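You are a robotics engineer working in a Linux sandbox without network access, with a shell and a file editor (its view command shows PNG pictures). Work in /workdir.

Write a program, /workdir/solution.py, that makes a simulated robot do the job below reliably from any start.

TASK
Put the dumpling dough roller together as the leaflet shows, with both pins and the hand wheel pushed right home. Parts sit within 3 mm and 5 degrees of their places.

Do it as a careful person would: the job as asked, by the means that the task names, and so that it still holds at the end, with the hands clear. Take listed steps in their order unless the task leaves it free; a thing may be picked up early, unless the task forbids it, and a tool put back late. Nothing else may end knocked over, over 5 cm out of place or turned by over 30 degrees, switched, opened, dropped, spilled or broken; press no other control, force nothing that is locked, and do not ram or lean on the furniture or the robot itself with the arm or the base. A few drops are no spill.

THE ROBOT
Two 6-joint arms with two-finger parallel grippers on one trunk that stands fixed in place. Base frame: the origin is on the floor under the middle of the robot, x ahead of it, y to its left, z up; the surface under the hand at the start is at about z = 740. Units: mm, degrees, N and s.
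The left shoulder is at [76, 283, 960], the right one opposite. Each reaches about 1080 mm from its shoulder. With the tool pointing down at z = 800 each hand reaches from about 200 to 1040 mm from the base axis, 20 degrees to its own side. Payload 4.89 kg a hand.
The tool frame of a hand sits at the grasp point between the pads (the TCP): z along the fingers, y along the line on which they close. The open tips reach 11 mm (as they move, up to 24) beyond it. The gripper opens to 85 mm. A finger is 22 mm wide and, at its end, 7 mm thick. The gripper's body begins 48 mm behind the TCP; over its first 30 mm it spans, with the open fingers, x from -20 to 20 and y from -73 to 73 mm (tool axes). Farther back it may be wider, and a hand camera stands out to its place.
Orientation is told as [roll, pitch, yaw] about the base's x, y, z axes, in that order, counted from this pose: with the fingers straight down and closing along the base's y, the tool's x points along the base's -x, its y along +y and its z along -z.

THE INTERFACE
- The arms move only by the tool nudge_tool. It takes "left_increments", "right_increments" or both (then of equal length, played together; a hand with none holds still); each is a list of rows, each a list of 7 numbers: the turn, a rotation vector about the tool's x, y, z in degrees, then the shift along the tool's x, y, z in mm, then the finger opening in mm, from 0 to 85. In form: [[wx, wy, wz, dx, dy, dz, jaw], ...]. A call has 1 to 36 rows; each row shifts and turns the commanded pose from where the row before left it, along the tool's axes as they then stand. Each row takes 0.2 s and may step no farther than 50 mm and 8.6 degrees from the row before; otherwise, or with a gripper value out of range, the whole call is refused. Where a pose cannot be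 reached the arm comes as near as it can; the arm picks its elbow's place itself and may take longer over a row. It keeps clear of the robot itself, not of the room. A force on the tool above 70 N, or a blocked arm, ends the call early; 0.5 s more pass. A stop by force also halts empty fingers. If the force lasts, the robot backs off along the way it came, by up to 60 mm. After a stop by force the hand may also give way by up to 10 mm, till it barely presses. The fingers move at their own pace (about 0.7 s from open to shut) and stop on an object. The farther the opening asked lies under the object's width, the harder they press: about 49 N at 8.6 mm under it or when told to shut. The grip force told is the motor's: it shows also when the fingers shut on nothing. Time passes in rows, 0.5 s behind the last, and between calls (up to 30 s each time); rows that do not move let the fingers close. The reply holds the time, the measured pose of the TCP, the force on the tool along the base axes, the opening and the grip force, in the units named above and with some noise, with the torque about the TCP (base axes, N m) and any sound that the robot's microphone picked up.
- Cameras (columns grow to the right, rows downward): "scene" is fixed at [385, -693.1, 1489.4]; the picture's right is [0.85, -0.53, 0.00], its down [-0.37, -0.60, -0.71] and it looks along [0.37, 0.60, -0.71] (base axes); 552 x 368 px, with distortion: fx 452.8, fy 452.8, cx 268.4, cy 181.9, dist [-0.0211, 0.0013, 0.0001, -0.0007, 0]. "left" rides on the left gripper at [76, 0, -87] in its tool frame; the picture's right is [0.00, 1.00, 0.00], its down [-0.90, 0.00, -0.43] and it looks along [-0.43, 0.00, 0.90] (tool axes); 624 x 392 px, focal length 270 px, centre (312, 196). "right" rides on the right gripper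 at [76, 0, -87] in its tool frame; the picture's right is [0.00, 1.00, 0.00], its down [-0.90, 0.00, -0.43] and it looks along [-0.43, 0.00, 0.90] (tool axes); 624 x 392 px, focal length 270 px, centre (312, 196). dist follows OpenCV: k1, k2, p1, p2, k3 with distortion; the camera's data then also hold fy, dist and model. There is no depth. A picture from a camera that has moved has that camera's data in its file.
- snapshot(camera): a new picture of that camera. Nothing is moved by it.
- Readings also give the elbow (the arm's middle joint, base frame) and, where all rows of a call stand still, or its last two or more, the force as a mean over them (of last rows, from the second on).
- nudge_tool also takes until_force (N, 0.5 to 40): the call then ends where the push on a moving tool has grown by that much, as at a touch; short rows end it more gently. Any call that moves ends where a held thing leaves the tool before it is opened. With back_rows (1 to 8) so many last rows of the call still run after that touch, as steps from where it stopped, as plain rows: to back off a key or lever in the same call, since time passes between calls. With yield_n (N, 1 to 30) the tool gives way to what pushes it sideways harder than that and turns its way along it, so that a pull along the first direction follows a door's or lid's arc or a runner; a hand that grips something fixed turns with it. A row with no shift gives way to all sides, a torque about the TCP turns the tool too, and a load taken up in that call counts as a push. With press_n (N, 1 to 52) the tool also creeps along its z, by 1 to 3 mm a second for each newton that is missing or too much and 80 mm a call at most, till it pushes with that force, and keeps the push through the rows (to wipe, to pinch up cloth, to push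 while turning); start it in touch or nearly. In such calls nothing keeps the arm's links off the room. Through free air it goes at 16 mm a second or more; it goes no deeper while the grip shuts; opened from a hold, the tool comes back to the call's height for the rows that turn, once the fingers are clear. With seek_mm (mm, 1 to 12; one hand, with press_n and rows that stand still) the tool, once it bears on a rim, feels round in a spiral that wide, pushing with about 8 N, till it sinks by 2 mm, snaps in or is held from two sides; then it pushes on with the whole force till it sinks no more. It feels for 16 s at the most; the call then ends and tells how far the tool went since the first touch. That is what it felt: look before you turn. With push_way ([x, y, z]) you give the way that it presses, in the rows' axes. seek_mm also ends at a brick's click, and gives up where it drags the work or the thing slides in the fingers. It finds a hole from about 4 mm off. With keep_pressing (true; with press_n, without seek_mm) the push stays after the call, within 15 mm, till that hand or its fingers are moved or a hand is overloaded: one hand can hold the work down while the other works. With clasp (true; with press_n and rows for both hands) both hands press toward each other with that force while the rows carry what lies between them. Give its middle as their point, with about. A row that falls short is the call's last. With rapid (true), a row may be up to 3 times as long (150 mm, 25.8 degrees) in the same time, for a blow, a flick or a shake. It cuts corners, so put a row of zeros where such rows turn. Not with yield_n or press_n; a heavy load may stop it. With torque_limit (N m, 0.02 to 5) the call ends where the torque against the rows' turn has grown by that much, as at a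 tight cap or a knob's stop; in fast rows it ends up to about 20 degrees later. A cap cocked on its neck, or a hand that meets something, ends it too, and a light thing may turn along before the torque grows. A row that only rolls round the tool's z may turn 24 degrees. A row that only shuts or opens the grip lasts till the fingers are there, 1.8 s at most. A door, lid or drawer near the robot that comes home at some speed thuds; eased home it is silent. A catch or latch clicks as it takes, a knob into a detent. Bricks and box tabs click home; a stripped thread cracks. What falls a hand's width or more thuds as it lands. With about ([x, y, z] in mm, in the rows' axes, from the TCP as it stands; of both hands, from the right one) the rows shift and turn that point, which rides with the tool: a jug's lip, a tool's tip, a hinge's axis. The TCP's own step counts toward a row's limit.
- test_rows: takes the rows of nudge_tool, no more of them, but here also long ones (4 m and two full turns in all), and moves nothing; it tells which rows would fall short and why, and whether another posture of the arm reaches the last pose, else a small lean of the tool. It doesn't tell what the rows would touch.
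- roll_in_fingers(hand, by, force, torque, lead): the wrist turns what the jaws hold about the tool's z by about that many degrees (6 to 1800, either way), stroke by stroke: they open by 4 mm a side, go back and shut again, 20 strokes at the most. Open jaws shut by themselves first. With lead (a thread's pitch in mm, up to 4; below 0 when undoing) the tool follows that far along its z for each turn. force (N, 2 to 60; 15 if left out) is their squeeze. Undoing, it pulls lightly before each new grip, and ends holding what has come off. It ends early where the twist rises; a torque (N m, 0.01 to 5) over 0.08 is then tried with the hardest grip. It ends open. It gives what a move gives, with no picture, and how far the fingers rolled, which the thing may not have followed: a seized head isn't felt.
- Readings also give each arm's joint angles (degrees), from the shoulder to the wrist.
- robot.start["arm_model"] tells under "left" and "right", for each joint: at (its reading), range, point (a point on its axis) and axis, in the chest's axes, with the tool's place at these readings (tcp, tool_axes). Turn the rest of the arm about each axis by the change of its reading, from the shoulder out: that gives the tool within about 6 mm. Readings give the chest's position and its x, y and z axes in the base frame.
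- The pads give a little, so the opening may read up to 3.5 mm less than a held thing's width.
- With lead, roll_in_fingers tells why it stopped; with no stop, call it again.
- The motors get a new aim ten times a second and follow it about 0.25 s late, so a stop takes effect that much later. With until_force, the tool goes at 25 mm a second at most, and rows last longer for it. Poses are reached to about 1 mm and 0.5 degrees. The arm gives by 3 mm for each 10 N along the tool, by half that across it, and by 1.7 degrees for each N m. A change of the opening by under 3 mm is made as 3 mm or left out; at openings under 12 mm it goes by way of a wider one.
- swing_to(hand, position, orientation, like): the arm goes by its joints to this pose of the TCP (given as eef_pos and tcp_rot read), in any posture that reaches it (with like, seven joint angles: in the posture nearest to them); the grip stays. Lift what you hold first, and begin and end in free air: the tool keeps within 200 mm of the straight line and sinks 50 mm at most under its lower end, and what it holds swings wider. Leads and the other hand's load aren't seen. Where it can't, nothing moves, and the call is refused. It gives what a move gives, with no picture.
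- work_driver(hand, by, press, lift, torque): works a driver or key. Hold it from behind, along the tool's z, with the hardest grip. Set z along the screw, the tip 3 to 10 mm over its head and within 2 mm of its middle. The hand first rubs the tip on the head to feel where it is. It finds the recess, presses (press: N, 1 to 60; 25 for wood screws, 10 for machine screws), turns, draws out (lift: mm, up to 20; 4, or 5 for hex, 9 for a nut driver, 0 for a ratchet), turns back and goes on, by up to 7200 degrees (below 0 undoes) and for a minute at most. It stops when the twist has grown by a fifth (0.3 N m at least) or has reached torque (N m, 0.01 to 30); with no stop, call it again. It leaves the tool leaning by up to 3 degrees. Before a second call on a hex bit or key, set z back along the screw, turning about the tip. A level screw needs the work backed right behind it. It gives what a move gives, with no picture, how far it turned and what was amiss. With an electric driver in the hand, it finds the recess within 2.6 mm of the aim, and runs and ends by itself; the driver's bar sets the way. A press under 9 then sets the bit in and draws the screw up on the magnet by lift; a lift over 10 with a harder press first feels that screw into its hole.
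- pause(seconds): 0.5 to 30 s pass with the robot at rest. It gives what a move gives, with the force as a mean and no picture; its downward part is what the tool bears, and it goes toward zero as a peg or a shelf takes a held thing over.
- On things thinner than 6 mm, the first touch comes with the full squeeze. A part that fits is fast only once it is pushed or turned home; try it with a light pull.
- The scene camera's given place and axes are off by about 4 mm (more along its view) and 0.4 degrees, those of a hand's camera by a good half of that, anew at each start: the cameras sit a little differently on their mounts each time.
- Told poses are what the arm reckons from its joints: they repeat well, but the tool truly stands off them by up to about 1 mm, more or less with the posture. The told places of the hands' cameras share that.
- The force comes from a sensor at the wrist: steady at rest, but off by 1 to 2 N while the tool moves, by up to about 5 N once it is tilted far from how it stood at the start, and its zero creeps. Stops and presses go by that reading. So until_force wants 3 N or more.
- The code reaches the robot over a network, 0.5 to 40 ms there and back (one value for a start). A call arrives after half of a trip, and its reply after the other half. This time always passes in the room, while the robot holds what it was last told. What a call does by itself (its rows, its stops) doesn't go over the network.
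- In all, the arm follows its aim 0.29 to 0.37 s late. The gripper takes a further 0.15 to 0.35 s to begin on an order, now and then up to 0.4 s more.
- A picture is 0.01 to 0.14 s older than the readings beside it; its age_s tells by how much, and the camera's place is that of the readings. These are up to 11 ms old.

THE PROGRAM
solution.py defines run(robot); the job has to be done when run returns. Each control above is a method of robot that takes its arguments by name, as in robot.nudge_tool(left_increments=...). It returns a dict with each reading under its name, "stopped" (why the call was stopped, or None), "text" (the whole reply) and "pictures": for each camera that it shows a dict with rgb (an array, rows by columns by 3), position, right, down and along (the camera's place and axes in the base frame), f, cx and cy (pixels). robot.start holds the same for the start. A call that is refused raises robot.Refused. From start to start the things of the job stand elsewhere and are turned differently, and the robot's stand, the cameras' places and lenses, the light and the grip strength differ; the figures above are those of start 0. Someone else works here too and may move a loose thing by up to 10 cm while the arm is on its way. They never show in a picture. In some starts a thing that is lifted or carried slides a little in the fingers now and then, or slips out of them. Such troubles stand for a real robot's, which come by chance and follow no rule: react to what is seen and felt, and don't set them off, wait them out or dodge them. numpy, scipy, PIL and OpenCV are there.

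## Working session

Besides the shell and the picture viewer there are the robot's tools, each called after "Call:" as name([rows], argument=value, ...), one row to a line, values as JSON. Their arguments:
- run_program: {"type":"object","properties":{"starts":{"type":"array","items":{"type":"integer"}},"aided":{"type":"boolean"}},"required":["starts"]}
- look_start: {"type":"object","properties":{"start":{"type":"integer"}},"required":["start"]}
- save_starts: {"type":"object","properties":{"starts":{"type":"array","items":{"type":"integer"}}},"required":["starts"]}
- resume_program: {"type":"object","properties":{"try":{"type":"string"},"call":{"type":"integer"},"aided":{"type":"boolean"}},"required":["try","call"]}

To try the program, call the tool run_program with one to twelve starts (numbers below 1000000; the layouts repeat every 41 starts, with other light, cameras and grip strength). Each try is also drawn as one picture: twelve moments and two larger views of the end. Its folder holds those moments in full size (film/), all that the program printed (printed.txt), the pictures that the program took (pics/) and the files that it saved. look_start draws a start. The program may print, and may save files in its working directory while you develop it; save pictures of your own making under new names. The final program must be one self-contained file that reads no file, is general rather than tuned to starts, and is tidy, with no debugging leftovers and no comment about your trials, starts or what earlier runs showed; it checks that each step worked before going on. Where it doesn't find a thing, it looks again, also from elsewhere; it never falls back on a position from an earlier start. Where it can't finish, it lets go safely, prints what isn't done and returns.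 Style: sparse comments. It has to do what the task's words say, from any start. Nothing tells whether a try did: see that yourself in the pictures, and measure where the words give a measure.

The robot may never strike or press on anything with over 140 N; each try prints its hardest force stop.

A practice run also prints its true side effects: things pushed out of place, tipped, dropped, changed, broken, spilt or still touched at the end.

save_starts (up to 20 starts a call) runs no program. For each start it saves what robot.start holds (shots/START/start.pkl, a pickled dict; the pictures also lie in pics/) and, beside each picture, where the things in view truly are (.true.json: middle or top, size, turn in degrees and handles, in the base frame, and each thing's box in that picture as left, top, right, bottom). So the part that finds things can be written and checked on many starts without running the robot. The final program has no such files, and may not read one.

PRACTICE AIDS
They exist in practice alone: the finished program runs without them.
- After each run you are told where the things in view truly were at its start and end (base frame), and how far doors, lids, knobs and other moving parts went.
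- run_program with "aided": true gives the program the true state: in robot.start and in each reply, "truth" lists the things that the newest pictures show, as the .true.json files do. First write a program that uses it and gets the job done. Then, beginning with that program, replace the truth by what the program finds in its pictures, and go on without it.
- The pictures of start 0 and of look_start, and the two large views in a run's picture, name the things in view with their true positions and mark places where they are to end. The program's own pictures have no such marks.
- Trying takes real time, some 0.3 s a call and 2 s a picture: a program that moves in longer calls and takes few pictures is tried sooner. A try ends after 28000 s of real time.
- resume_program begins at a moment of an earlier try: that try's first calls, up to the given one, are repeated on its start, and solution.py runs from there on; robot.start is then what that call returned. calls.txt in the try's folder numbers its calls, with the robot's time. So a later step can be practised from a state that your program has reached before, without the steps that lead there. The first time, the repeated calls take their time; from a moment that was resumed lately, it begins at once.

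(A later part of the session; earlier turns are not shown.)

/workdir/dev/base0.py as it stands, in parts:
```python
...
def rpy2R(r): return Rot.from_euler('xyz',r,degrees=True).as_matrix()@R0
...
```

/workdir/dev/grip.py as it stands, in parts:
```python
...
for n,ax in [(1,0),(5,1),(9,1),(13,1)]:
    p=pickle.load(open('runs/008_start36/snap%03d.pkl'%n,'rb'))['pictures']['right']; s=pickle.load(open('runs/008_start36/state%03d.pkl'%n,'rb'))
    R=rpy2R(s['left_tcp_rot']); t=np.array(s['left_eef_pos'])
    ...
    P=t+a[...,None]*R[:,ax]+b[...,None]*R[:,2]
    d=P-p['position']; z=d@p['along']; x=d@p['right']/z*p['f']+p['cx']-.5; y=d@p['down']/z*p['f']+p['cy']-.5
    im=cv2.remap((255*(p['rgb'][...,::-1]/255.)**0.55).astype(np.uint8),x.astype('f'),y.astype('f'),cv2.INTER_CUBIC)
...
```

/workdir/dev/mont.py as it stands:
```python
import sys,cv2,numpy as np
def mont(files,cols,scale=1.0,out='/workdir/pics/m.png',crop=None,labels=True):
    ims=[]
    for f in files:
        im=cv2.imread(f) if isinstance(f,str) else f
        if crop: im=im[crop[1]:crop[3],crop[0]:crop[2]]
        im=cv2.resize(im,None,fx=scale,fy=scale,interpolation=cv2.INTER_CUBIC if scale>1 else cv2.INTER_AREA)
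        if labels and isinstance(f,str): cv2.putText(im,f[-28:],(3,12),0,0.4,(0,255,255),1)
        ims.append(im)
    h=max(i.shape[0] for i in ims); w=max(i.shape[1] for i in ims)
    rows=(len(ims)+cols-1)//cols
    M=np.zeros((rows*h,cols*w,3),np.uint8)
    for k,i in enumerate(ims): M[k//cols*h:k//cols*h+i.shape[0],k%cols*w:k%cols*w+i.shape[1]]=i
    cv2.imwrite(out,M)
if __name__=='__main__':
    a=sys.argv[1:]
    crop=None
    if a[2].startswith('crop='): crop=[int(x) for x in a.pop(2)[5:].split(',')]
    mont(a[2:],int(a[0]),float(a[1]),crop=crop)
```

View /workdir/pics/m.png

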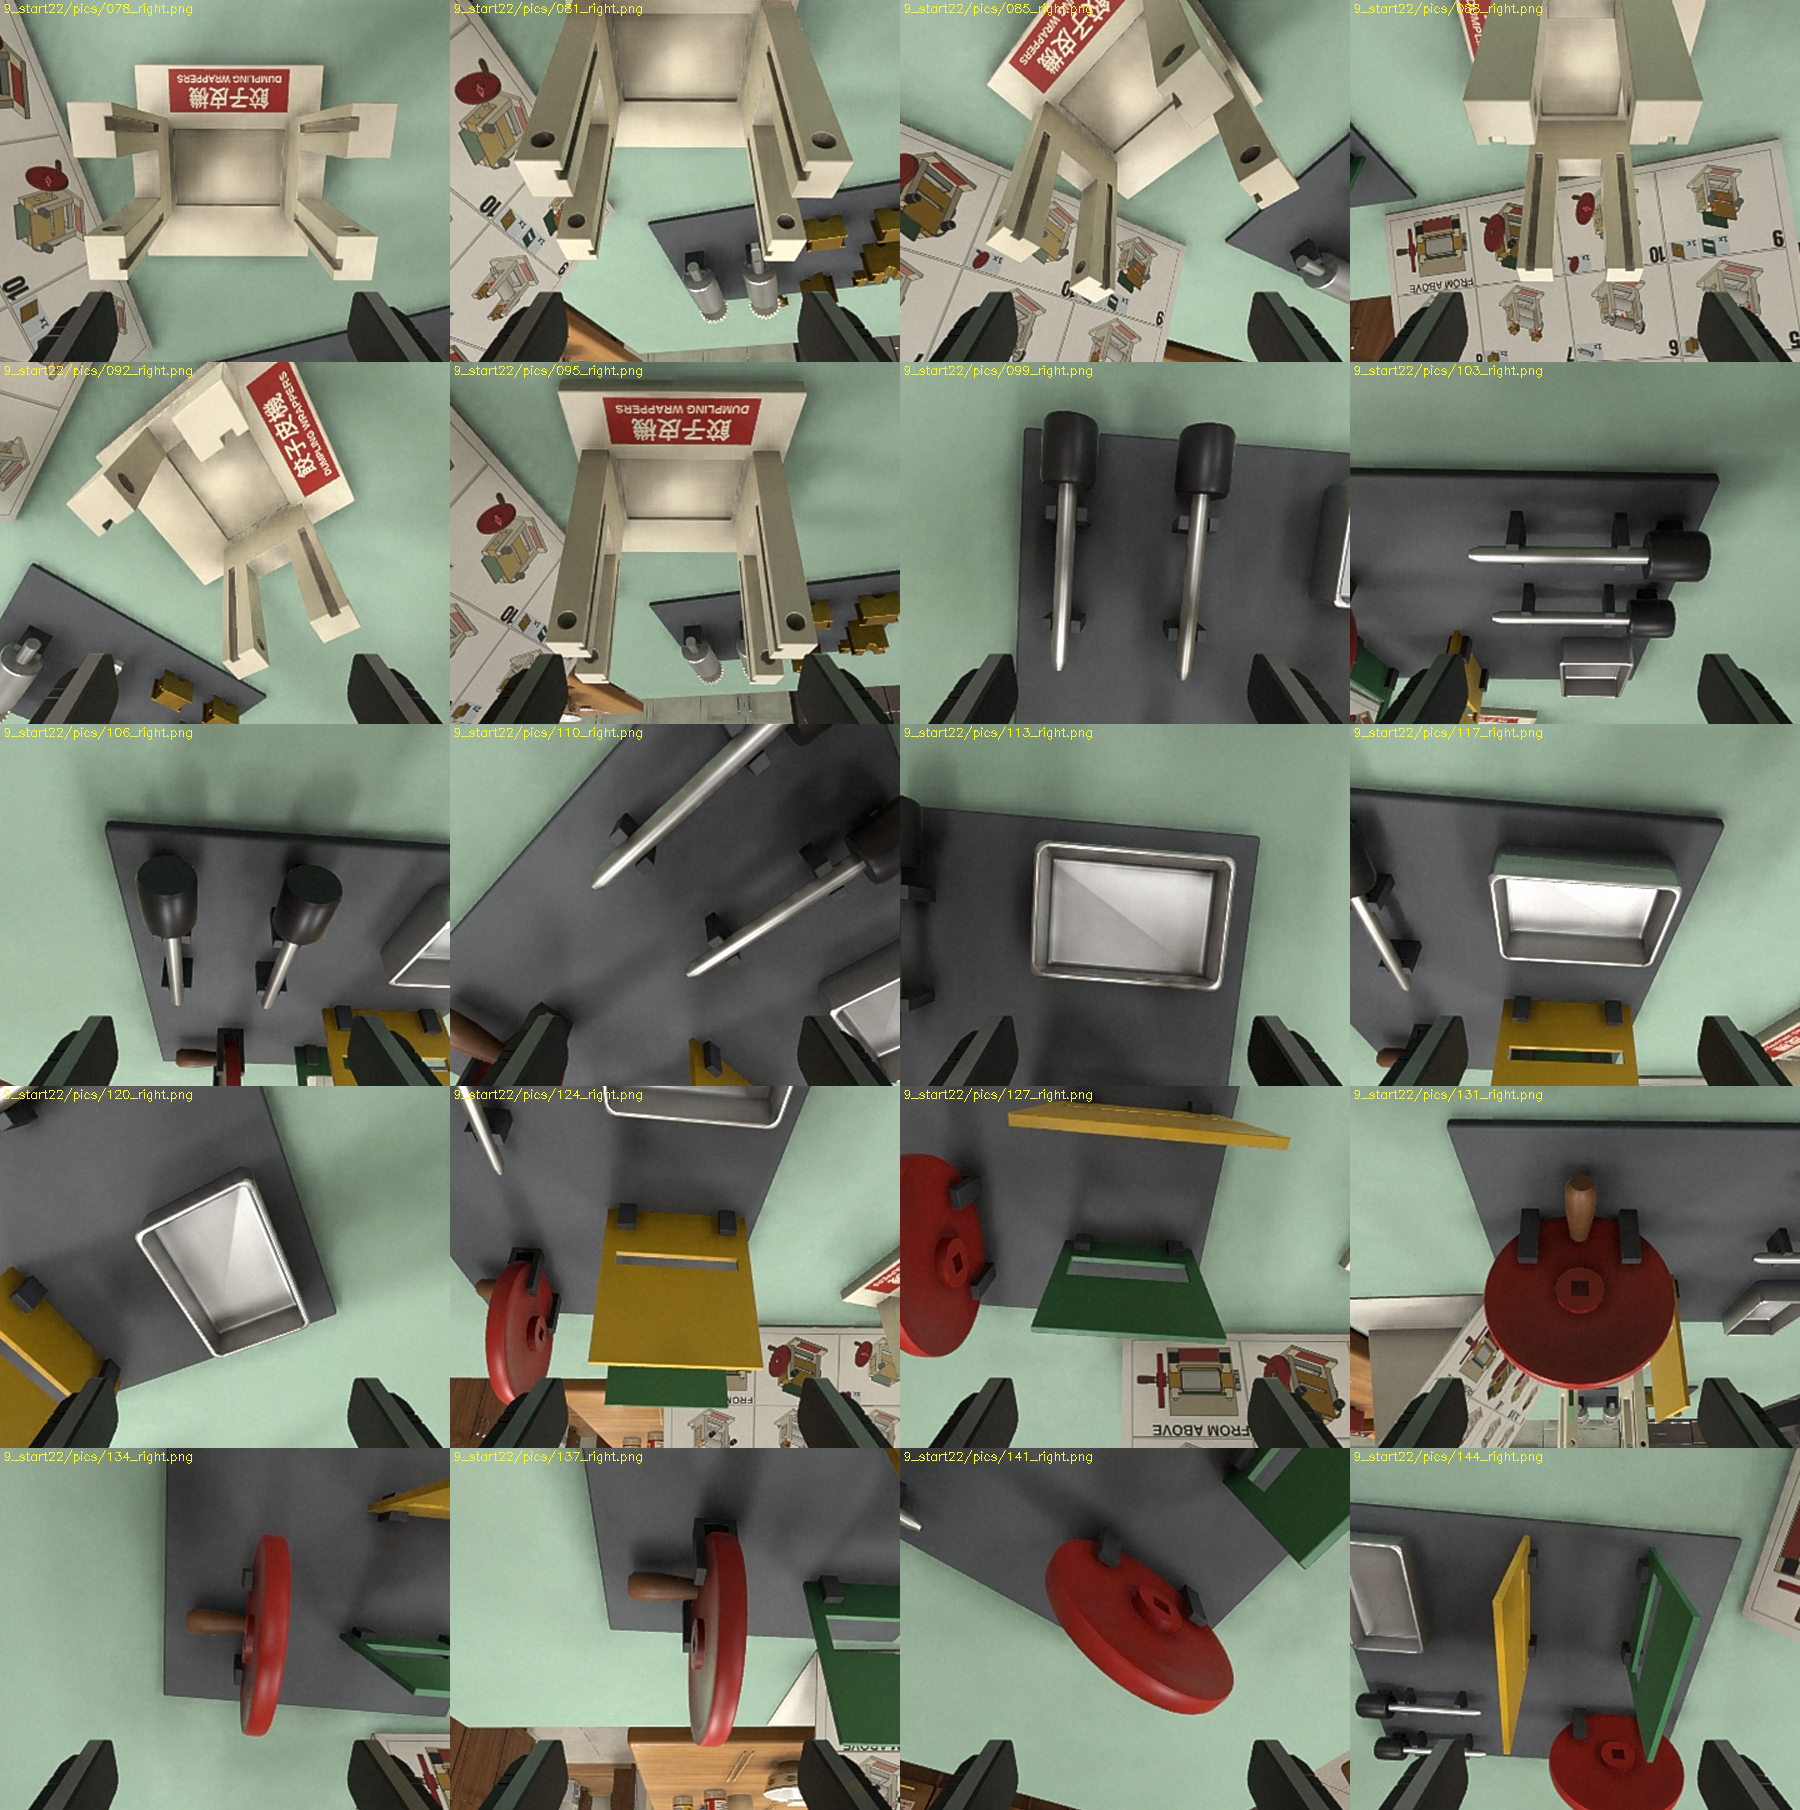

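```bash
cd /workdir; mkdir -p src; cat > src/a_geom.py <<'E'
"""Assembles the dumpling dough roller with two arms and their hand cameras."""
import itertools

import cv2
import numpy as np
from scipy import ndimage
from scipy.spatial import ConvexHull
from scipy.spatial.transform import Rotation

X, Y, Z = np.eye(3)
HANDS = ("left", "right")


# ---------------------------------------------------------------- poses

def unit(v):
    return v / np.maximum(np.linalg.norm(v, axis=-1, keepdims=True), 1e-9)


def pose(p=(0, 0, 0), rot=np.eye(3)):
    T = np.eye(4)
    T[:3, :3], T[:3, 3] = rot, p
    return T


def shift(x=0.0, y=0.0, z=0.0):
    return pose((x, y, z))


def turn(axis, degrees):
    return pose(rot=Rotation.from_rotvec(np.radians(degrees) * np.asarray(axis, float)).as_matrix())


def twist(v):
    """Pose from a shift (mm) and a rotation vector (degrees)."""
    return pose(v[:3], Rotation.from_rotvec(np.radians(v[3:])).as_matrix())


def untwist(T):
    return np.r_[T[:3, 3], np.degrees(Rotation.from_matrix(T[:3, :3]).as_rotvec())]


def inv(T):
    return pose(-T[:3, :3].T @ T[:3, 3], T[:3, :3].T)


def apply(T, pts):
    return np.asarray(pts, float) @ T[:3, :3].T + T[:3, 3]


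def moved(T, by):
    return pose(T[:3, 3] + by, T[:3, :3])


def apart(A, B):
    v = untwist(inv(A) @ B)
    return np.linalg.norm(v[:3]), np.linalg.norm(v[3:])


def between(A, B, t):
    v = untwist(inv(A) @ B)
    return A @ twist(v * t)


def heading(v):
    return np.degrees(np.arctan2(v[1], v[0]))


def angle(a, b):
    return np.degrees(np.arccos(np.clip(unit(a) @ unit(b), -1, 1)))


def swing(a, b):
    """The least rotation that takes direction a to direction b."""
    return turn(unit(np.cross(a, b)), angle(a, b))


# ---------------------------------------------------------------- shapes

def box(xs, ys, zs):
    return np.array(list(itertools.product(xs, ys, zs)), float)


def ring(axis, at, radius, centre=(0, 0), sides=24):
    t = (np.arange(sides) + 0.5) * 2 * np.pi / sides
    flat = np.c_[centre[0] + radius * np.cos(t), centre[1] + radius * np.sin(t)]
    return np.insert(flat, axis, at, axis=1)


def lathe(axis, profile, centre=(0, 0), sides=24):
    return np.vstack([ring(axis, at, r, centre, sides) for at, r in profile])


def prism(axis, ends, outline):
    return np.vstack([np.insert(np.array(outline, float), axis, at, axis=1) for at in ends])


def loop(pts):
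    return np.vstack([pts, pts[:1]])


def oblong(axis, at, us, vs):
    return loop(prism(axis, [at], [(us[0], vs[0]), (us[1], vs[0]), (us[1], vs[1]), (us[0], vs[1])]))


def along_line(a, b, spacing):
    n = max(1, int(round(np.linalg.norm(b - a) / spacing)))
    return a + (np.arange(n)[:, None] + 0.5) / n * (b - a)


class Shape:
    """A union of convex solids, with points along its edges and along drawn lines."""

    def __init__(self, solids, lines=(), spacing=3.0):
        self.solids, planes, rows = [], [], []
        for pts in solids:
            hull = ConvexHull(pts)
            self.solids.append(pts[hull.vertices])
            planes.append(hull.equations[np.unique(hull.equations.round(4) + 0.0, axis=0, return_index=True)[1]])
            normals = hull.equations[:, :3]
            for i, k in np.ndindex(hull.neighbors.shape):
                j = hull.neighbors[i, k]
                if i < j and normals[i] @ normals[j] < 0.9999:
                    a, b = pts[np.delete(hull.simplices[i], k)]
                    rows += [np.r_[p, unit(b - a), normals[i], normals[j]] for p in along_line(a, b, spacing)]
        self.planes = np.vstack(planes)
        self.first = np.cumsum([0] + [len(p) for p in planes[:-1]])
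        self.corners = np.vstack(self.solids)
        self.low, self.high = self.corners.min(0), self.corners.max(0)
        self.middle = (self.low + self.high) / 2
        self.radius = np.linalg.norm(self.corners - self.middle, axis=1).max()
        rows = np.array(rows)
        self.skin = np.vstack([rows[:, :3], self.corners])
        p, t, n1, n2 = np.split(rows, 4, axis=1)
        sharp = (n1 * n2).sum(1) < 0.75
        # an edge of one solid is an edge of the union unless a neighbour continues it flush or buries it
        filled = sum(self.distance(p + 0.1 * (np.cos(a) * n1 + np.sin(a) * np.cross(t, n1))) < 0
                     for a in (np.arange(12) + 0.5) * np.pi / 6)
        keep = np.where(sharp, (filled != 6) & (filled < 12), filled <= 6)
        drawn = np.array([np.r_[q, unit(b - a), np.zeros(6)] for line in lines
                          for a, b in zip(line, line[1:]) for q in along_line(a, b, spacing)]).reshape(-1, 12)
        self.points, self.tangents, self.side1, self.side2 = np.split(np.vstack([rows[keep], drawn]), 4, axis=1)
        self.sharp = np.r_[sharp[keep], np.ones(len(drawn), bool)]

    def distance(self, pts):
        """A lower bound of each point's distance; negative inside."""
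        return np.maximum.reduceat(pts @ self.planes[:, :3].T + self.planes[:, 3], self.first, axis=1).min(1)

    def hides(self, eye, pts, margin=-0.15):
        start = self.planes[:, :3] @ eye + self.planes[:, 3] - margin
        rate = (pts - eye) @ self.planes[:, :3].T
        rate[np.abs(rate) < 1e-9] = 1e-9
        t = -start / rate
        enter = np.maximum.reduceat(np.where(rate < 0, t, 0), self.first, axis=1)
        leave = np.minimum.reduceat(np.where(rate > 0, t, 1), self.first, axis=1)
        return (np.maximum(enter, 0) < np.minimum(leave, 1)).any(1)

    def edges_seen(self, eye):
        ray = eye - self.points
        rim = (ray * self.side1).sum(1) * (ray * self.side2).sum(1) < 0
        index = np.flatnonzero(self.sharp | rim)
        return index[~self.hides(eye, self.points[index])]
E
cat > dev/meas.py <<'E'
import pickle,glob,sys,numpy as np,cv2
np.set_printoptions(precision=2,suppress=True,linewidth=170)
exec(open('/workdir/src/a_geom.py').read())
def loadpics(run):
    out=[]
    for f in sorted(glob.glob(f'/workdir/runs/{run}/snap*.pkl')):
        r=pickle.load(open(f,'rb')); (h,p),=r['pictures'].items()
        p['hand']=h; p['T']=pose(p['position'],Rotation.from_matrix(np.array([p['right'],p['down'],p['along']]).T).as_matrix()); out.append(p)
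    return out
def proj(p,P,T=None):
    c=apply(inv(p['T'] if T is None else T),P); return c[...,:2]/c[...,2:]*p['f']+[p['cx']-.5,p['cy']-.5]
def rect(p,T,ax,at,us,vs,k=6,grid=10,gamma=1):
    a,b=np.meshgrid(np.arange(us[0],us[1],1/k),np.arange(vs[1],vs[0],-1/k))
    P=np.insert(np.stack([a,b],-1),ax,at,axis=2)
    uv=proj(p,apply(T,P)).astype('f')
    im=cv2.remap((255*(p['rgb'][...,::-1]/255.)**gamma).astype(np.uint8),uv[...,0],uv[...,1],cv2.INTER_CUBIC)
    for g in range(int(np.ceil(us[0]/grid))*grid,us[1],grid):
        x=int((g-us[0])*k); cv2.putText(im,str(g),(x+1,10),0,.35,(0,255,255)); im[::4,x]=(255,0,255)
    for g in range(int(np.ceil(vs[0]/grid))*grid+grid*(vs[0]%grid==0),vs[1],grid):
        y=int((vs[1]-g)*k); cv2.putText(im,str(g),(0,y-1),0,.35,(0,255,255)); im[y,::4]=(255,0,255)
    return im
sys.path.insert(0,'/workdir/dev')
from mont import mont
E
python3 - <<'E'
exec(open('/workdir/dev/meas.py').read())
exec(open('/workdir/dev/base0.py').read())
for n in (1,3,5,13):
    p=pickle.load(open('/workdir/runs/008_start36/snap%03d.pkl'%(n+1),'rb'))['pictures']['left']; s=pickle.load(open('/workdir/runs/008_start36/state%03d.pkl'%n,'rb'))
    R=rpy2R(s['left_tcp_rot']); print(R.T@(p['position']-s['left_eef_pos']),1000*R.T@p['along'],1000*R.T@p['right'])
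P=loadpics('009_start22'); print(len(P))
F=shift(710,-66,740)@turn(Z,-16)
mont([rect(P[19],F,2,147,(-70,70),(-45,45),5),rect(P[19],F,2,12,(-75,75),(-80,80),4),rect(P[24],F,1,-37,(-75,75),(-5,155),4),rect(P[22],F,0,-46,(-50,50),(0,155),4),rect(P[22],F,0,64,(-50,50),(0,155),4)],3)
E
```

```text
[ 74.85   0.4  -85.57] [-429.08   -1.9   903.25] [  -1.3 1000.     1.5]
[ 75.36   0.98 -85.36] [-430.52   -2.59  902.51] [ -0.66 999.99   2.55]
[ 76.04   1.05 -85.87] [-430.96   -1.97  902.35] [  -1.34 1000.01    1.45]
[ 75.4   -0.78 -85.5 ] [-429.7     1.43  903.  ] [  -0.45 1000.     -1.75]
39
```

View /workdir/pics/m.png

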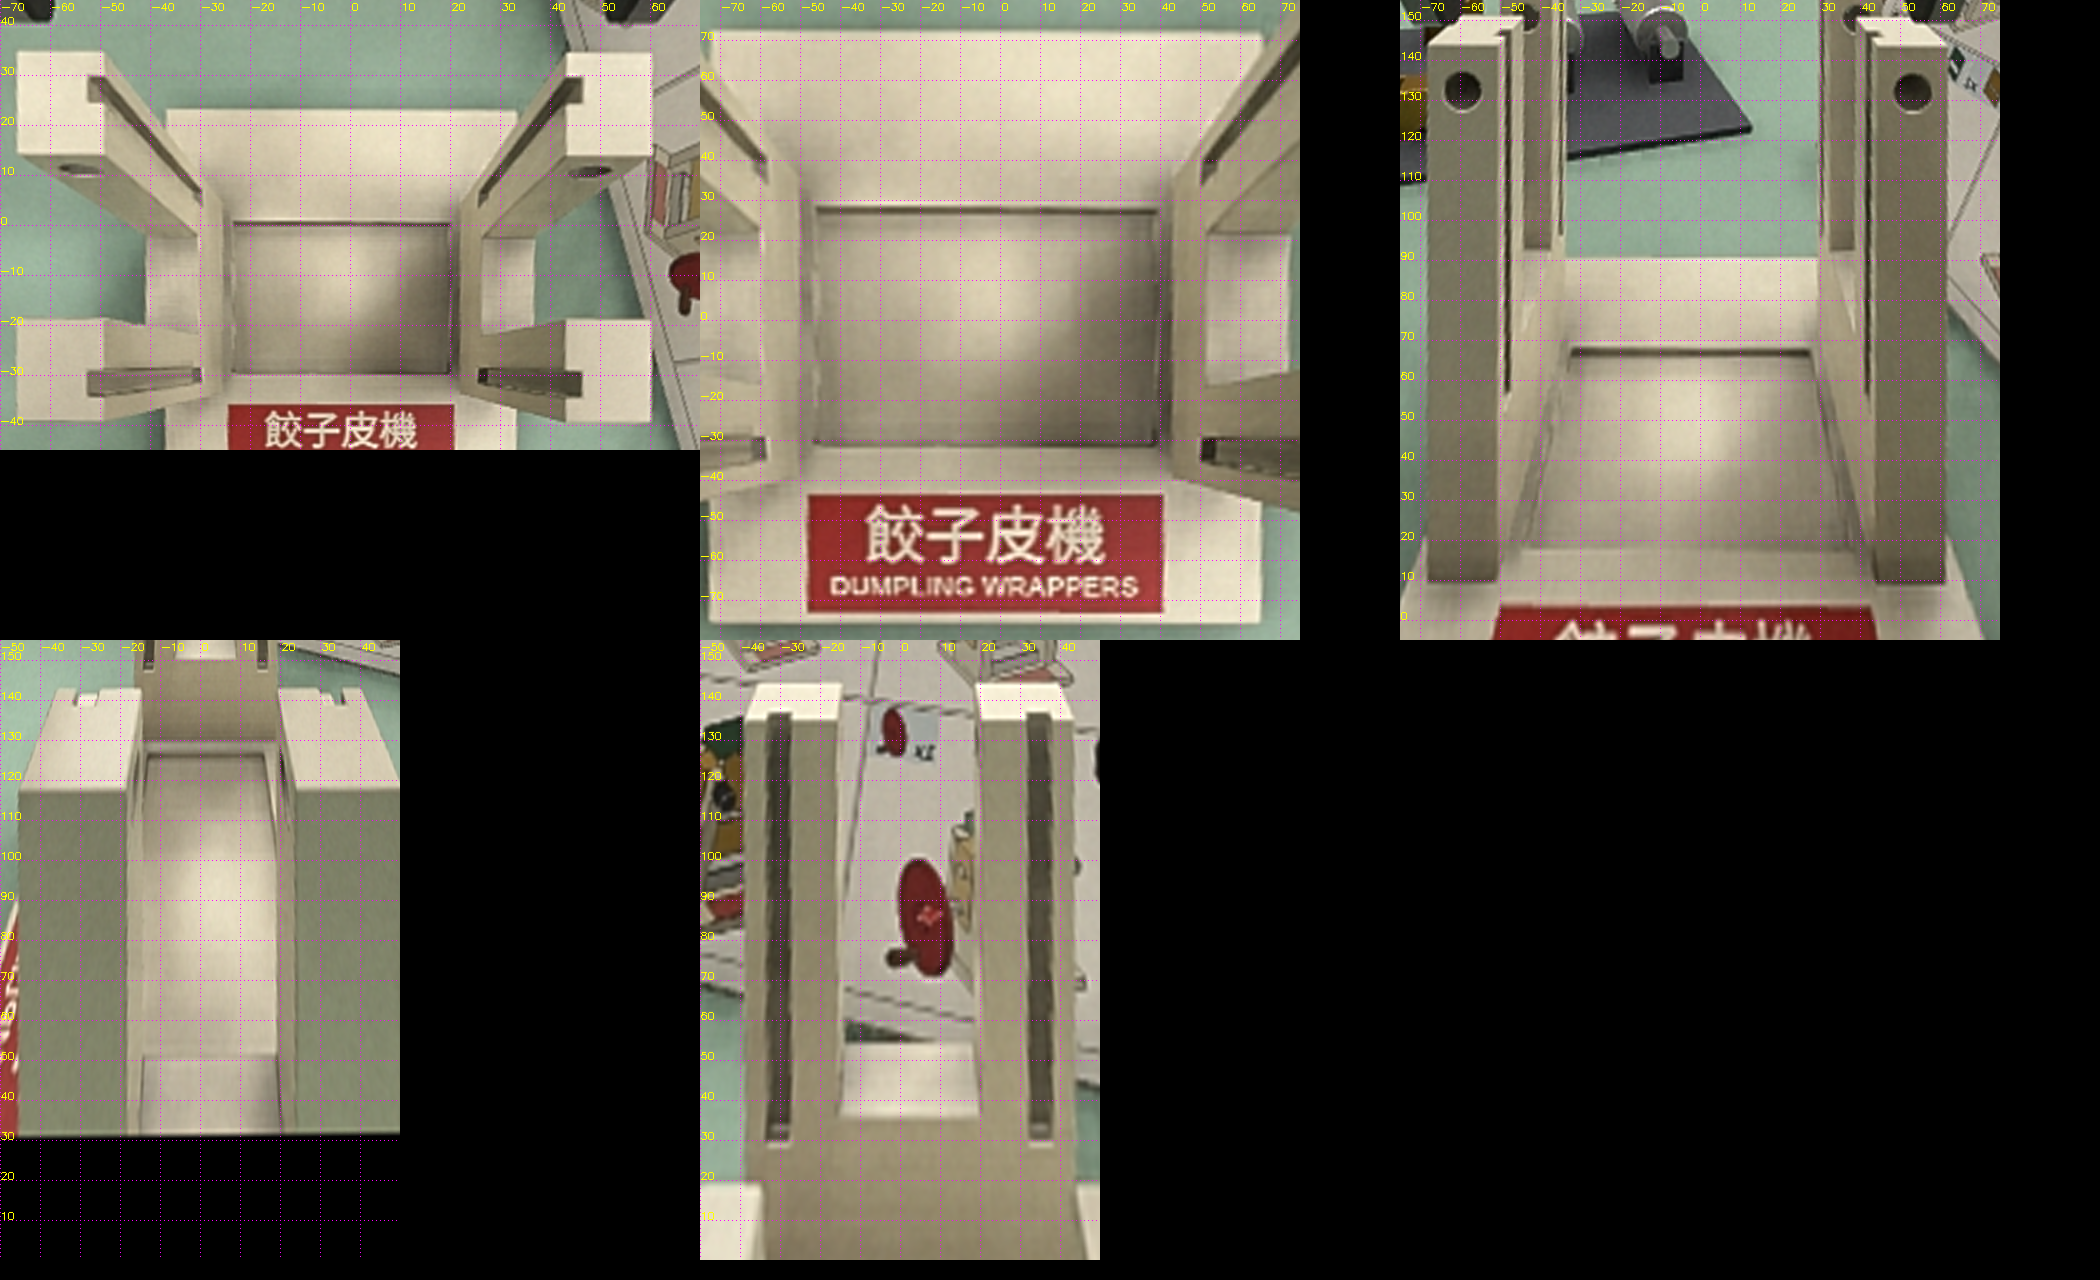

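```bash
cd /workdir; python3 - <<'E'
exec(open('/workdir/dev/meas.py').read())
P=loadpics('009_start22')
dl=np.array([0,0,0]);
def at(x,y,z,a=-90): return shift(x,y,z)@turn(Z,a)
ims=[rect(P[0],at(527,315,747),2,16,(-20,20),(-26,26),7,5,.7),rect(P[7],at(527,315,747),0,-12.5,(-26,26),(-4,24),7,5,.6),rect(P[5],at(527,165,747),1,-16.5,(-20,20),(-4,34),7,5,.5),rect(P[6],at(527,165,747),0,12.5,(-26,26),(-4,34),7,5,.6),rect(P[8],at(527,240,747),0,-12.5,(-26,26),(-4,48),7,5,.6)]
mont(ims,5,out='pics/a.png')
ims=[rect(P[10],at(680,254,776),2,0,(-85,115),(-28,28),4.5),rect(P[14],at(760,254,776),2,0,(-85,115),(-28,28),4.5),rect(P[11],at(680,254,776),2,5,(40,115),(-20,20),6),rect(P[12],at(680,254,776),2,0,(-85,-30),(-24,24),6)]
mont(ims,2,out='pics/b.png')
ims=[rect(P[25],at(540,-479,767,-94),2,0,(-16,16),(-62,60),4,10,.6),rect(P[29],at(539,-316,747,-94),2,24,(-50,50),(-35,35),4),rect(P[32],at(649,-324,747,-94),1,-2,(-55,55),(-5,125),4),rect(P[34],at(723,-469,806,-94),0,-15,(-65,65),(-65,65),4,10,.6),rect(P[35],at(723,-469,806,-94),2,0,(-40,40),(-65,65),4,10,.6)]
mont(ims,5,out='pics/c.png')
mont([cv2.imread('pics/%s.png'%c) for c in 'a'],1,out='pics/a.png')
I=[cv2.imread('pics/%s.png'%c) for c in 'abc']
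I[2]=np.hstack(ims[:1]+[np.pad(i,((0,488-i.shape[0]),(0,0),(0,0))) if i.shape[0]<488 else i[:488] for i in ims[1:]])
W=max(i.shape[1] for i in I); cv2.imwrite('pics/m.png',np.vstack([np.pad(i,((0,0),(0,W-i.shape[1]),(0,0))) for i in I]))
E
```

```text
(no output)
```

View /workdir/pics/m.png

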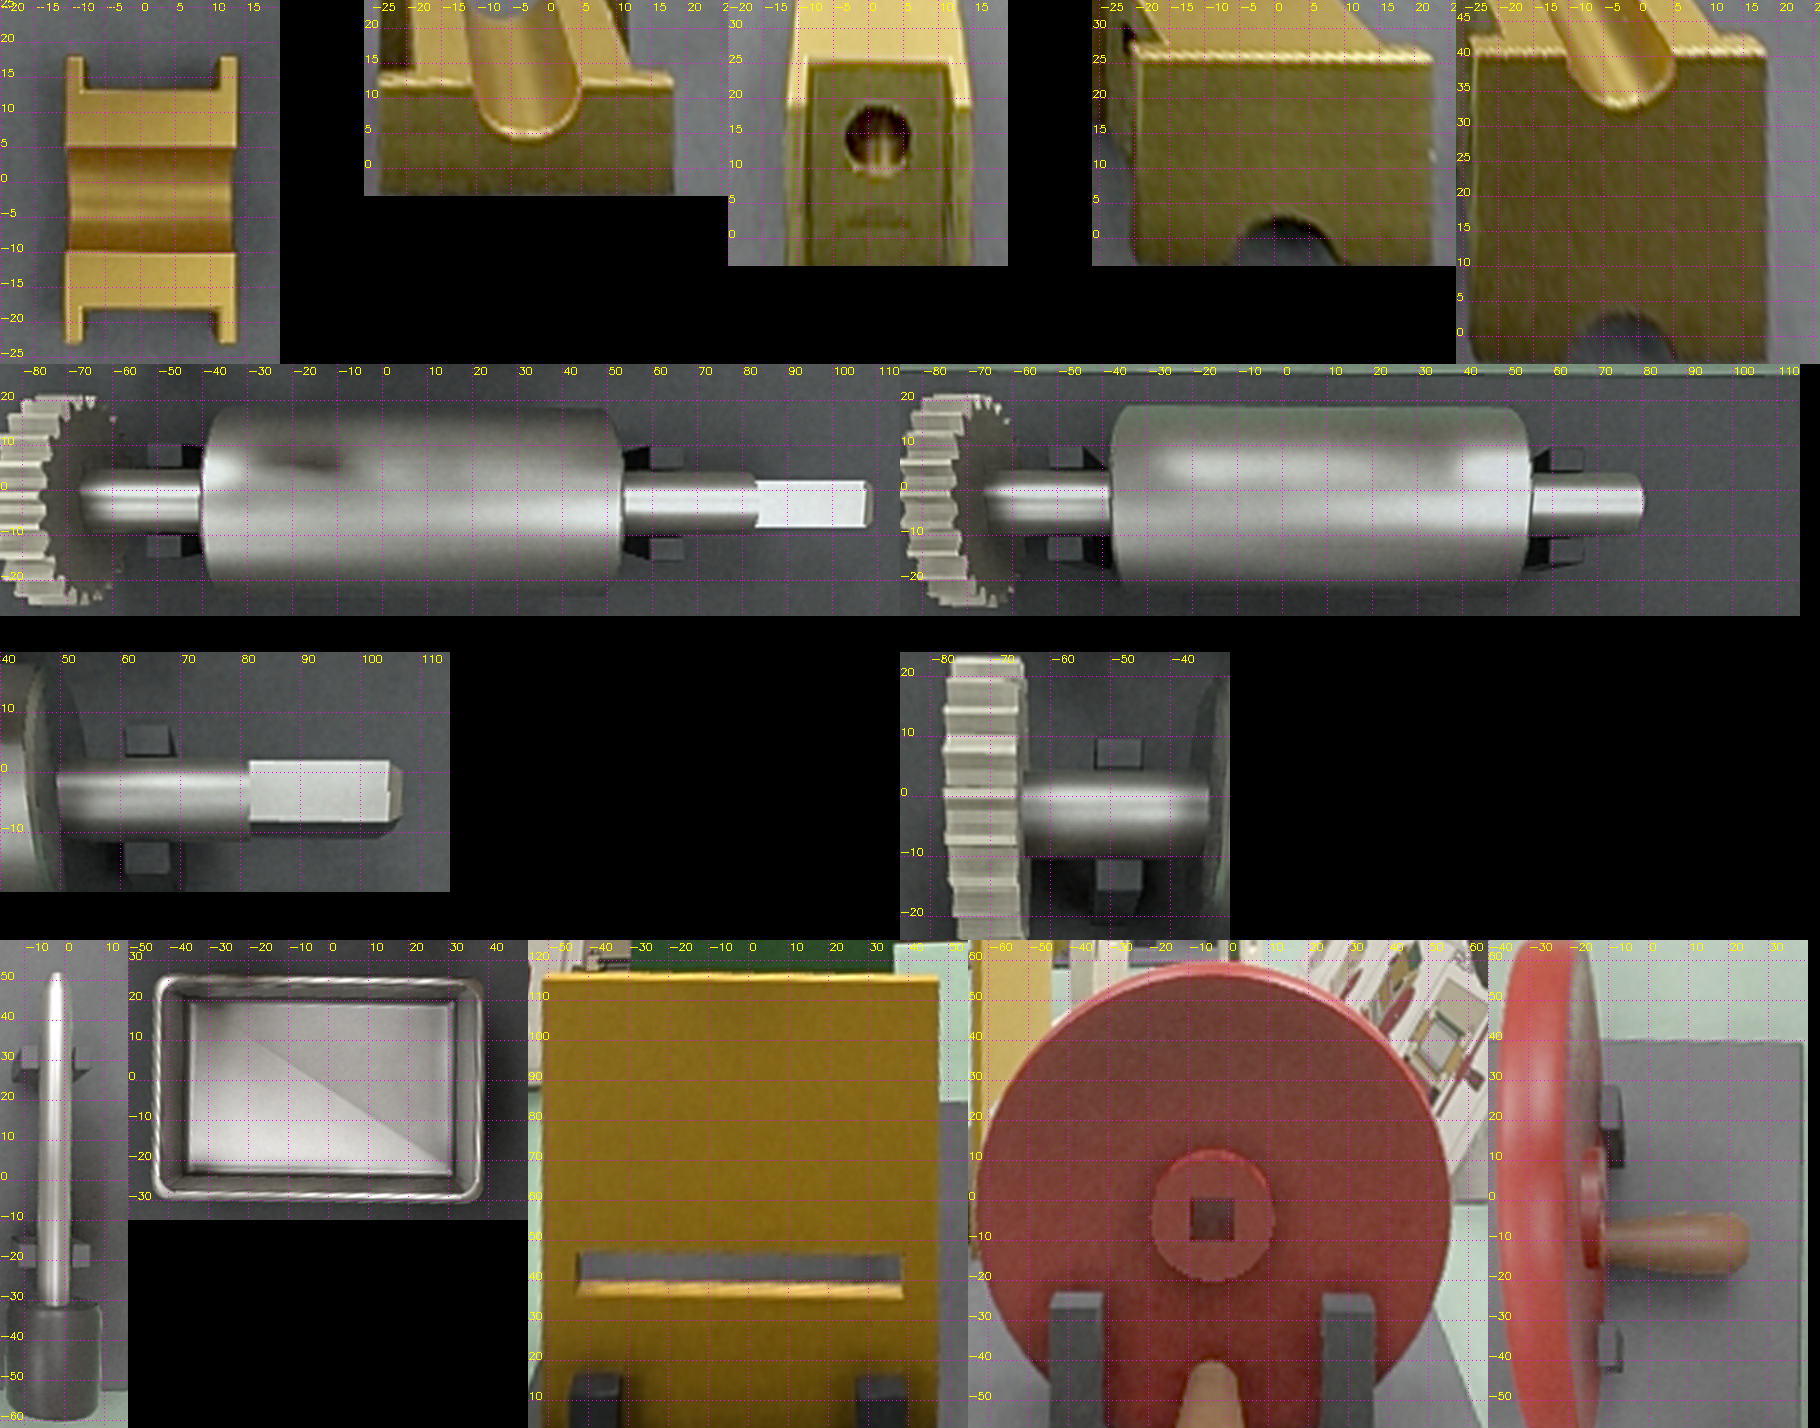

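```bash
cd /workdir; cat > src/b_models.py <<'E'


# ---------------------------------------------------------------- the parts, each turned as it is built in
# Frame axes: x toward the hand wheel, y away from the label, z up.

def frame_shape():
    solids = [box((-70, 70), (-75, 75), (0, 7))]
    solids += [box((-70, 70), (s * 30.5, s * 75), (7, 10)) for s in (-1, 1)]
    lines = [oblong(2, 10.0, (-45, 45), (-72, -42))]
    for sx in (-1, 1):
        solids.append(box((sx * 44, sx * 70), (-30.5, 30.5), (7, 10)))
        solids.append(box((sx * 47, sx * 65), (-38, 38), (10, 50)))
        solids.append(box((sx * 47, sx * 65), (-17, 17), (50, 56)))
        for sy in (-1, 1):
            solids.append(box((sx * 51, sx * 65), (sy * 17, sy * 38), (50, 147)))
            solids.append(box((sx * 47, sx * 51), (sy * 17, sy * 27.3), (50, 147)))
            solids.append(box((sx * 47, sx * 51), (sy * 32.7, sy * 38), (50, 147)))
            lines += [loop(ring(1, sy * y, 4.8, (sx * 56, 135), 10)) for y in (17, 38)]
    return Shape(solids, lines)


def block_shape(height, seats, hole=None):
    """Seats: -1 for a half-round seat below, 1 for one on top."""
    h = height / 2
    solids = [box((-12.5, 12.5), (s * 7.5, s * 16), (-h, h)) for s in (-1, 1)]
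    solids += [box((sx * 9.8, sx * 12.5), (sy * 16, sy * 21), (-h, h)) for sx in (-1, 1) for sy in (-1, 1)]
    arc = np.radians([0, 36, 72, 108, 144, 180])
    for a, b in zip(arc, arc[1:]):
        solids.append(prism(0, (-12.5, 12.5), [(7.5 * np.cos(t), s * (h - 7.5 * np.sin(t) * (s in seats)))
                                               for t in (a, b) for s in (-1, 1)]))
    lines = [loop(ring(1, y, 4.8, (0, hole), 10)) for y in (-16, 16) if hole is not None]
    return Shape(solids, lines, spacing=2.0)


def roller_shape(square):
    solids = [lathe(0, [(-41, 20), (41, 20)], sides=32), lathe(0, [(-81, 20.5), (-71, 20.5)]),
              lathe(0, [(-71, 7), (-41, 7)], sides=16), lathe(0, [(41, 7), (76 if square else 71, 7)], sides=16)]
    if square:
        solids.append(np.vstack([box((76, 98.5), (-5, 5), (-5, 5)), box([101], (-3.5, 3.5), (-3.5, 3.5))]))
    return Shape(solids)


def pin_shape():
    return Shape([lathe(1, [(-54.5, 12), (-28, 12)]), lathe(1, [(-28, 4), (47, 4), (54.5, 2)], sides=16)], spacing=2.0)


def tray_shape():
    def outline(z, inset):
        x, y = 42.5 - inset, 29 - inset
        return [(x, y, z), (-x, y, z), (-x, -y, z), (x, -y, z)]

    rims = np.array([outline(-12, 2.5), outline(12, 0), outline(12, 3), outline(-12, 5.5)])
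    walls = [rims[:, [k, k - 1]].reshape(-1, 3) for k in range(4)]
    return Shape(walls + [np.array(outline(-12, 5.5) + outline(-9, 5.1))])


def plate_shape(window):
    lo, hi = window
    return Shape([box((-50, 50), (-2, 2), (-59, lo)), box((-50, 50), (-2, 2), (hi, 59))]
                 + [box((s * 40, s * 50), (-2, 2), (lo, hi)) for s in (-1, 1)])


def wheel_shape():
    handle = lathe(0, [(6, 5.5), (42, 8.5), (49, 8), (52, 5)], (0, -44), 16)
    hole = [oblong(0, x, (-5.6, 5.6), (-5.6, 5.6)) for x in (-10, 10)]
    return Shape([lathe(0, [(-6, 59.5), (6, 59.5)], sides=48), lathe(0, [(-10, 15), (10, 15)]), handle], hole)


def board_shape():
    return Shape([box((-125, 125), (-155, 155), (0, 7))], spacing=6.0)


SHAPES = {"frame": frame_shape(), "tray": tray_shape(), "low": block_shape(16, [1]),
          "tall": block_shape(44, [-1, 1]), "drilled": block_shape(30, [-1], 3.0),
          "square": roller_shape(True), "plain": roller_shape(False), "pin": pin_shape(),
          "yellow": plate_shape((-21, -9)), "green": plate_shape((-29, -1)), "wheel": wheel_shape(),
          "board": board_shape()}
E
cat > dev/bundle.py <<'E'
exec(open('/workdir/dev/meas.py').read())
exec(open('/workdir/src/b_models.py').read())
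def grads(p):
    if 'gx' not in p:
        im=np.sqrt(p['rgb'].astype('f')+4)*16
        p['gx']=cv2.Scharr(im,-1,1,0)/32; p['gy']=cv2.Scharr(im,-1,0,1)/32
def measure(p,T,P,tan,reach):
    grads(p)
    uv=proj(p,P,T); d=unit(proj(p,P+0.1*tan,T)-uv); n=np.c_[-d[:,1],d[:,0]]
    s=np.arange(-reach-1,reach+1.01,0.5)
    q=(uv[:,None]+s[None,:,None]*n[:,None]).astype('f')
    gx=cv2.remap(p['gx'],q[...,0],q[...,1],cv2.INTER_CUBIC); gy=cv2.remap(p['gy'],q[...,0],q[...,1],cv2.INTER_CUBIC)
    a=np.linalg.norm(gx*n[:,0,None,None]+gy*n[:,1,None,None],axis=2); b=np.linalg.norm(gx*d[:,0,None,None]+gy*d[:,1,None,None],axis=2)
    pk=(a[:,1:-1]>=a[:,:-2])&(a[:,1:-1]>a[:,2:])&(a[:,1:-1]>2*b[:,1:-1])
    sc=pk*a[:,1:-1]*np.exp(-0.5*(s[1:-1]/(reach*.6))**2); k=sc.argmax(1)+1; i=np.arange(len(k))
    l,m,r=a[i,k-1],a[i,k],a[i,k+1]
    off=s[k]+0.25*(l-r)/np.minimum(l-2*m+r,-1e-6)
    w=np.clip((m-4)/10,0,1)*(sc.max(1)>0)
    g=np.stack([((proj(p,P+0.01*e,T)-uv)*n).sum(1)*100 for e in np.eye(3)],1)
    return off,w,g,uv,n
def bundle(P,objs,reaches,picsig=(0.3,0.05),verbose=True,cal=None):
    cal=cal or {'left':np.eye(4),'right':np.eye(4)}; per=[np.eye(4) for p in P]
    no=len(objs); N=6*(no+2+len(P))
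    for reach in reaches:
        H=np.zeros((N,N)); b=np.zeros(N); rec=[]
        for j,p in enumerate(P):
            T=p['T']@cal[p['hand']]@per[j]; eye=T[:3,3]; p['Tc']=T
            for i,o in enumerate(objs):
                S=SHAPES[o[0]]; idx=S.edges_seen(apply(inv(o[1]),eye)); W=apply(o[1],S.points[idx])
                uv=proj(p,W,T); z=apply(inv(T),W)[:,2]
                ok=(z>40)&(z<330)&(uv[:,0]>8)&(uv[:,0]<616)&(uv[:,1]>8)&((uv[:,1]<228)|((abs(uv[:,0]-312)<88)&(uv[:,1]<360)))
                for o2 in objs:
                    if o2 is not o and ok.any(): ok[ok]=~SHAPES[o2[0]].hides(apply(inv(o2[1]),eye),apply(inv(o2[1]),W[ok]))
                if ok.sum()<10: continue
                idx=idx[ok]; W=W[ok]
                off,w,g,uv,n=measure(p,T,W,S.tangents[idx]@o[1][:3,:3].T,reach)
                w=w/(1+(off/max(reach/3,0.5))**2)**2/0.5**2/3
                J=np.zeros((len(W),N)); gl=g@o[1][:3,:3]; J[:,6*i:6*i+6]=np.c_[gl,np.radians(np.cross(S.points[idx],gl))]
                gc=g@T[:3,:3]; Jc=-np.c_[gc,np.radians(np.cross(apply(inv(T),W),gc))]
                k=no+(p['hand']=='right'); J[:,6*k:6*k+6]=Jc; k=no+2+j; J[:,6*k:6*k+6]=Jc
                H+=J.T@(J*w[:,None]); b+=J.T@(w*off); rec.append((j,i,idx,off,w,gl,uv,n))
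        def prior(k,cur,sig):
            s=1/np.array(sig,float)**2; H[6*k:6*k+6,6*k:6*k+6]+=np.diag(s); b[6*k:6*k+6]-=s*cur
        for i,o in enumerate(objs): prior(i,untwist(inv(o[2])@o[1]),o[3])
        for k,h in enumerate(HANDS): prior(no+k,untwist(cal[h]),[3]*3+[.3]*3)
        for j in range(len(P)): prior(no+2+j,untwist(per[j]),[picsig[0]]*3+[picsig[1]]*3)
        x=np.linalg.solve(H,b).reshape(-1,6)
        for i,o in enumerate(objs): o[1]=o[1]@twist(x[i])
        for k,h in enumerate(HANDS): cal[h]=cal[h]@twist(x[no+k])
        for j in range(len(P)): per[j]=per[j]@twist(x[no+2+j])
    if verbose:
        for h in HANDS: print(h,untwist(cal[h]))
        for o in objs: print(o[0],untwist(o[1]))
        print('per',np.std([untwist(q) for q in per],0))
    return cal,per,rec
def report(rec,objs,kind):
    S=SHAPES[kind]; rows=[]; keys={}
    rad={'square':0,'plain':0,'pin':1,'wheel':0}.get(kind)
    for j,i,idx,off,w,gl,uv,n in rec:
        if objs[i][0]!=kind: continue
        for k,o,ww,g in zip(idx,off,w,gl):
            if ww<.05: continue
            p,t=S.points[k],S.tangents[k]; e={}
            if rad is not None:
                r=p.copy(); r[rad]=0; tag=''
                if kind=='wheel' and np.linalg.norm(r+44*Z)<9: r=r+44*Z; tag='h'
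                if abs(t[rad])<.01: e[('ax',round(p[rad],1))]=g[rad]
                e[('r'+tag,round(np.linalg.norm(r)*2)/2)]=g@unit(r)
            elif abs(t).max()>.99:
                for a in range(3):
                    if abs(t[a])<.2: e[('xyz'[a],round(abs(p[a]) if a<2 else p[a],1))]=g[a]*(np.sign(p[a]) if a<2 else 1)
            else:
                if kind=='frame' or abs(abs(p[1])-16)<.01:
                    c=np.array([56*np.sign(p[0]),p[1],135]) if kind=='frame' else np.array([0,p[1],3])
                    e[('hole r',0)]=g@unit(p-c); e[('hole z',0)]=g[2]; e[('hole x',0)]=g[0]*(np.sign(p[0]) if kind=='frame' else 1)
            for kk in e: keys.setdefault(kk,len(keys))
            rows.append((e,o,ww))
    A=np.zeros((len(rows),len(keys)))
    for r,(e,o,w) in enumerate(rows):
        for kk,v in e.items(): A[r,keys[kk]]=v
    o=np.array([r[1] for r in rows]); w=np.array([r[2] for r in rows])
    H=A.T@(A*w[:,None])+np.eye(len(keys)); x=np.linalg.solve(H,A.T@(w*o)); sd=np.sqrt(np.diag(np.linalg.inv(H)))
    print(kind,'; '.join(f'{k[0]} {k[1]:g}{x[i]:+.2f}' for k,i in sorted(keys.items()) if sd[i]<.25))
def draw(P,rec,j,k=3,crop=None):
    im=cv2.resize(P[j]['rgb'][...,::-1],None,fx=k,fy=k,interpolation=cv2.INTER_CUBIC)
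    for jj,i,idx,off,w,gl,uv,n in rec:
        if jj==j:
            for u,ww in zip(uv,w): cv2.circle(im,tuple(((u+.5)*k*8-4).astype(int)),8,(0,255,0) if ww>.5 else (255,0,255),-1,cv2.LINE_AA,3)
    return im if crop is None else im[crop[1]*k:crop[3]*k,crop[0]*k:crop[2]*k]
def ob(kind,x,y,z,a,sig=(3,3,.3,.3,.3,2)):
    T=shift(x,y,z)@turn(Z,a); return [kind,T,T.copy(),sig]
def objs22():
    return [ob('frame',710,-66,740,-16),ob('low',527,315,755,-90),ob('tall',527,240,769,-90),ob('drilled',527,165,762,-90),ob('drilled',602,165,762,-90),ob('low',664,390,748,-65),ob('tall',600,315,769,133),
     ob('square',680,249,776,-90,(3,3,1,.5,.5,1)),ob('plain',760,249,776,-90,(3,3,1,.01,.5,1)),ob('pin',544,-421,767,-94,(3,3,1,1,.01,2)),ob('pin',540,-479,767,-94,(3,3,1,1,.01,2)),
     ob('tray',539,-316,759,-94),ob('yellow',649,-324,806,-94),ob('green',738,-331,806,-94),ob('wheel',724.5,-448,806,-94,(3,3,1,2,2,2)),ob('board',645,240,740,-90),ob('board',644,-389,740,-94)]
if __name__=='__main__':
    P=loadpics('009_start22'); objs=objs22()
    cal,per,rec=bundle(P,objs,[10,8,6,4,3,2.5,2.5,2.5])
    for k in SHAPES: report(rec,objs,k)
    pickle.dump((P,objs,cal,per,rec),open('/workdir/dev/b22.pkl','wb'))
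    mont([draw(P,rec,j,2,(130,0,500,280)) for j in [3,10,19,24,30,34]],3)
E
time python3 dev/bundle.py
```

```text
left [ 2.08  1.97 -1.18 -0.25  0.05 -0.26]
right [-2.23  2.92 -2.69  0.18 -0.09 -0.12]
frame [709.34 -65.6  740.69  -0.05   0.15 -16.02]
low [527.23 315.8  755.51   0.37  -0.07 -90.23]
tall [526.93 240.92 769.19  -0.75   0.68 -90.41]
drilled [526.5  165.31 761.44  -0.28   0.07 -90.03]
drilled [601.6  165.49 761.7    0.08   0.1  -89.87]
low [663.87 391.05 747.66   0.32   0.12 -65.31]
tall [600.26 315.87 769.29   0.02   0.55 131.55]
square [680.53 249.83 776.25   0.3    0.04 -90.53]
plain [760.46 249.64 776.57   0.48   0.48 -90.3 ]
pin [ 544.04 -422.6   767.67    0.91   -0.97  -95.44]
pin [ 539.34 -481.36  768.2     0.58   -0.62  -95.43]
tray [ 538.89 -316.26  758.96    0.15    0.21  -94.52]
yellow [ 648.49 -324.46  806.24   -0.07    0.07  -94.56]
green [ 738.49 -331.82  805.84   -0.15    0.13  -94.51]
wheel [ 724.04 -451.23  806.35    0.72   -0.81  -94.45]
board [644.45 240.86 739.12  -0.13  -0.03 -89.93]
board [ 643.58 -389.67  739.51   -0.31    0.15  -94.61]
per [0.42 0.37 0.39 0.03 0.04 0.05]
frame hole r 0-0.03; hole x 0+0.06; hole z 0-0.19; x 44+0.03; x 45+0.07; x 47+0.08; x 51+0.05; x 51.4+0.05; x 65+0.01; x 70+0.08; y 17-0.14; y 27.3-0.06; y 30.5+0.07; y 32.7+0.07; y 38-0.07; y 42+0.20; y 72+0.08; y 75+0.04; z 0-0.33; z 7-0.28; z 10+0.27; z 56-0.51; z 147-0.30
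tray x 37.4+0.01; x 39.5+0.13; x 42.5-0.08; y 23.9+0.22; y 26+0.19; y 29-0.08; z -9+0.09; z 12-0.07
low x 9.8+0.07; x 12.5-0.04; y 2.3+0.07; y 6.1+0.33; y 7.5-0.00; y 16+0.01; y 21+0.03; z -8+0.09; z 0.9-0.05; z 3.6-0.13; z 8-0.18
tall x 9.8+0.07; x 12.5-0.06; y 2.3+0.05; y 6.1+0.08; y 7.5-0.11; y 16+0.04; y 21+0.00; z -22-0.14; z -14.9-0.14; z 14.9-0.11; z 17.6-0.17; z 22-0.23
drilled hole r 0+0.16; hole z 0+0.30; x 4.6-0.08; x 9.8+0.06; x 12.5-0.08; y 7.5+0.16; y 16-0.05; y 21-0.09; z -15+0.15; z -7.9+0.11; z 15-0.12
square ax -81-0.12; ax -71+0.03; ax -41+0.05; ax 76-0.36; ax 101+0.36; r 4+0.19; r 6+0.08; r 7+0.01; r 20+0.03; r 20.5+0.09
plain ax -81-0.26; ax -71-0.06; ax -41-0.00; ax 41+0.36; ax 71+0.09; r 7-0.01; r 20+0.01; r 20.5+0.08
pin ax -54.5+0.02; ax -28-0.13; ax 54.5+0.01; r 2-0.02; r 3+0.02; r 4-0.11; r 12-0.08
yellow x 50-0.09; y 2-0.01; z -59-0.08; z -21+0.10; z -9-0.50; z 59-0.02
green x 40+0.56; x 50-0.10; y 2-0.10; z -59+0.17; z -29-0.29; z -1+0.37; z 59+0.02
wheel ax -6+0.08; ax 6-0.01; ax 10-0.09; r 6-0.13; r 15+0.08; r 59.5-0.08; rh 8+0.03; rh 8.5+0.08
board x 125+0.06; y 155+0.05; z 0+0.48; z 7-0.14
real	0m15.859s
user	0m25.210s
sys	0m1.044s
```

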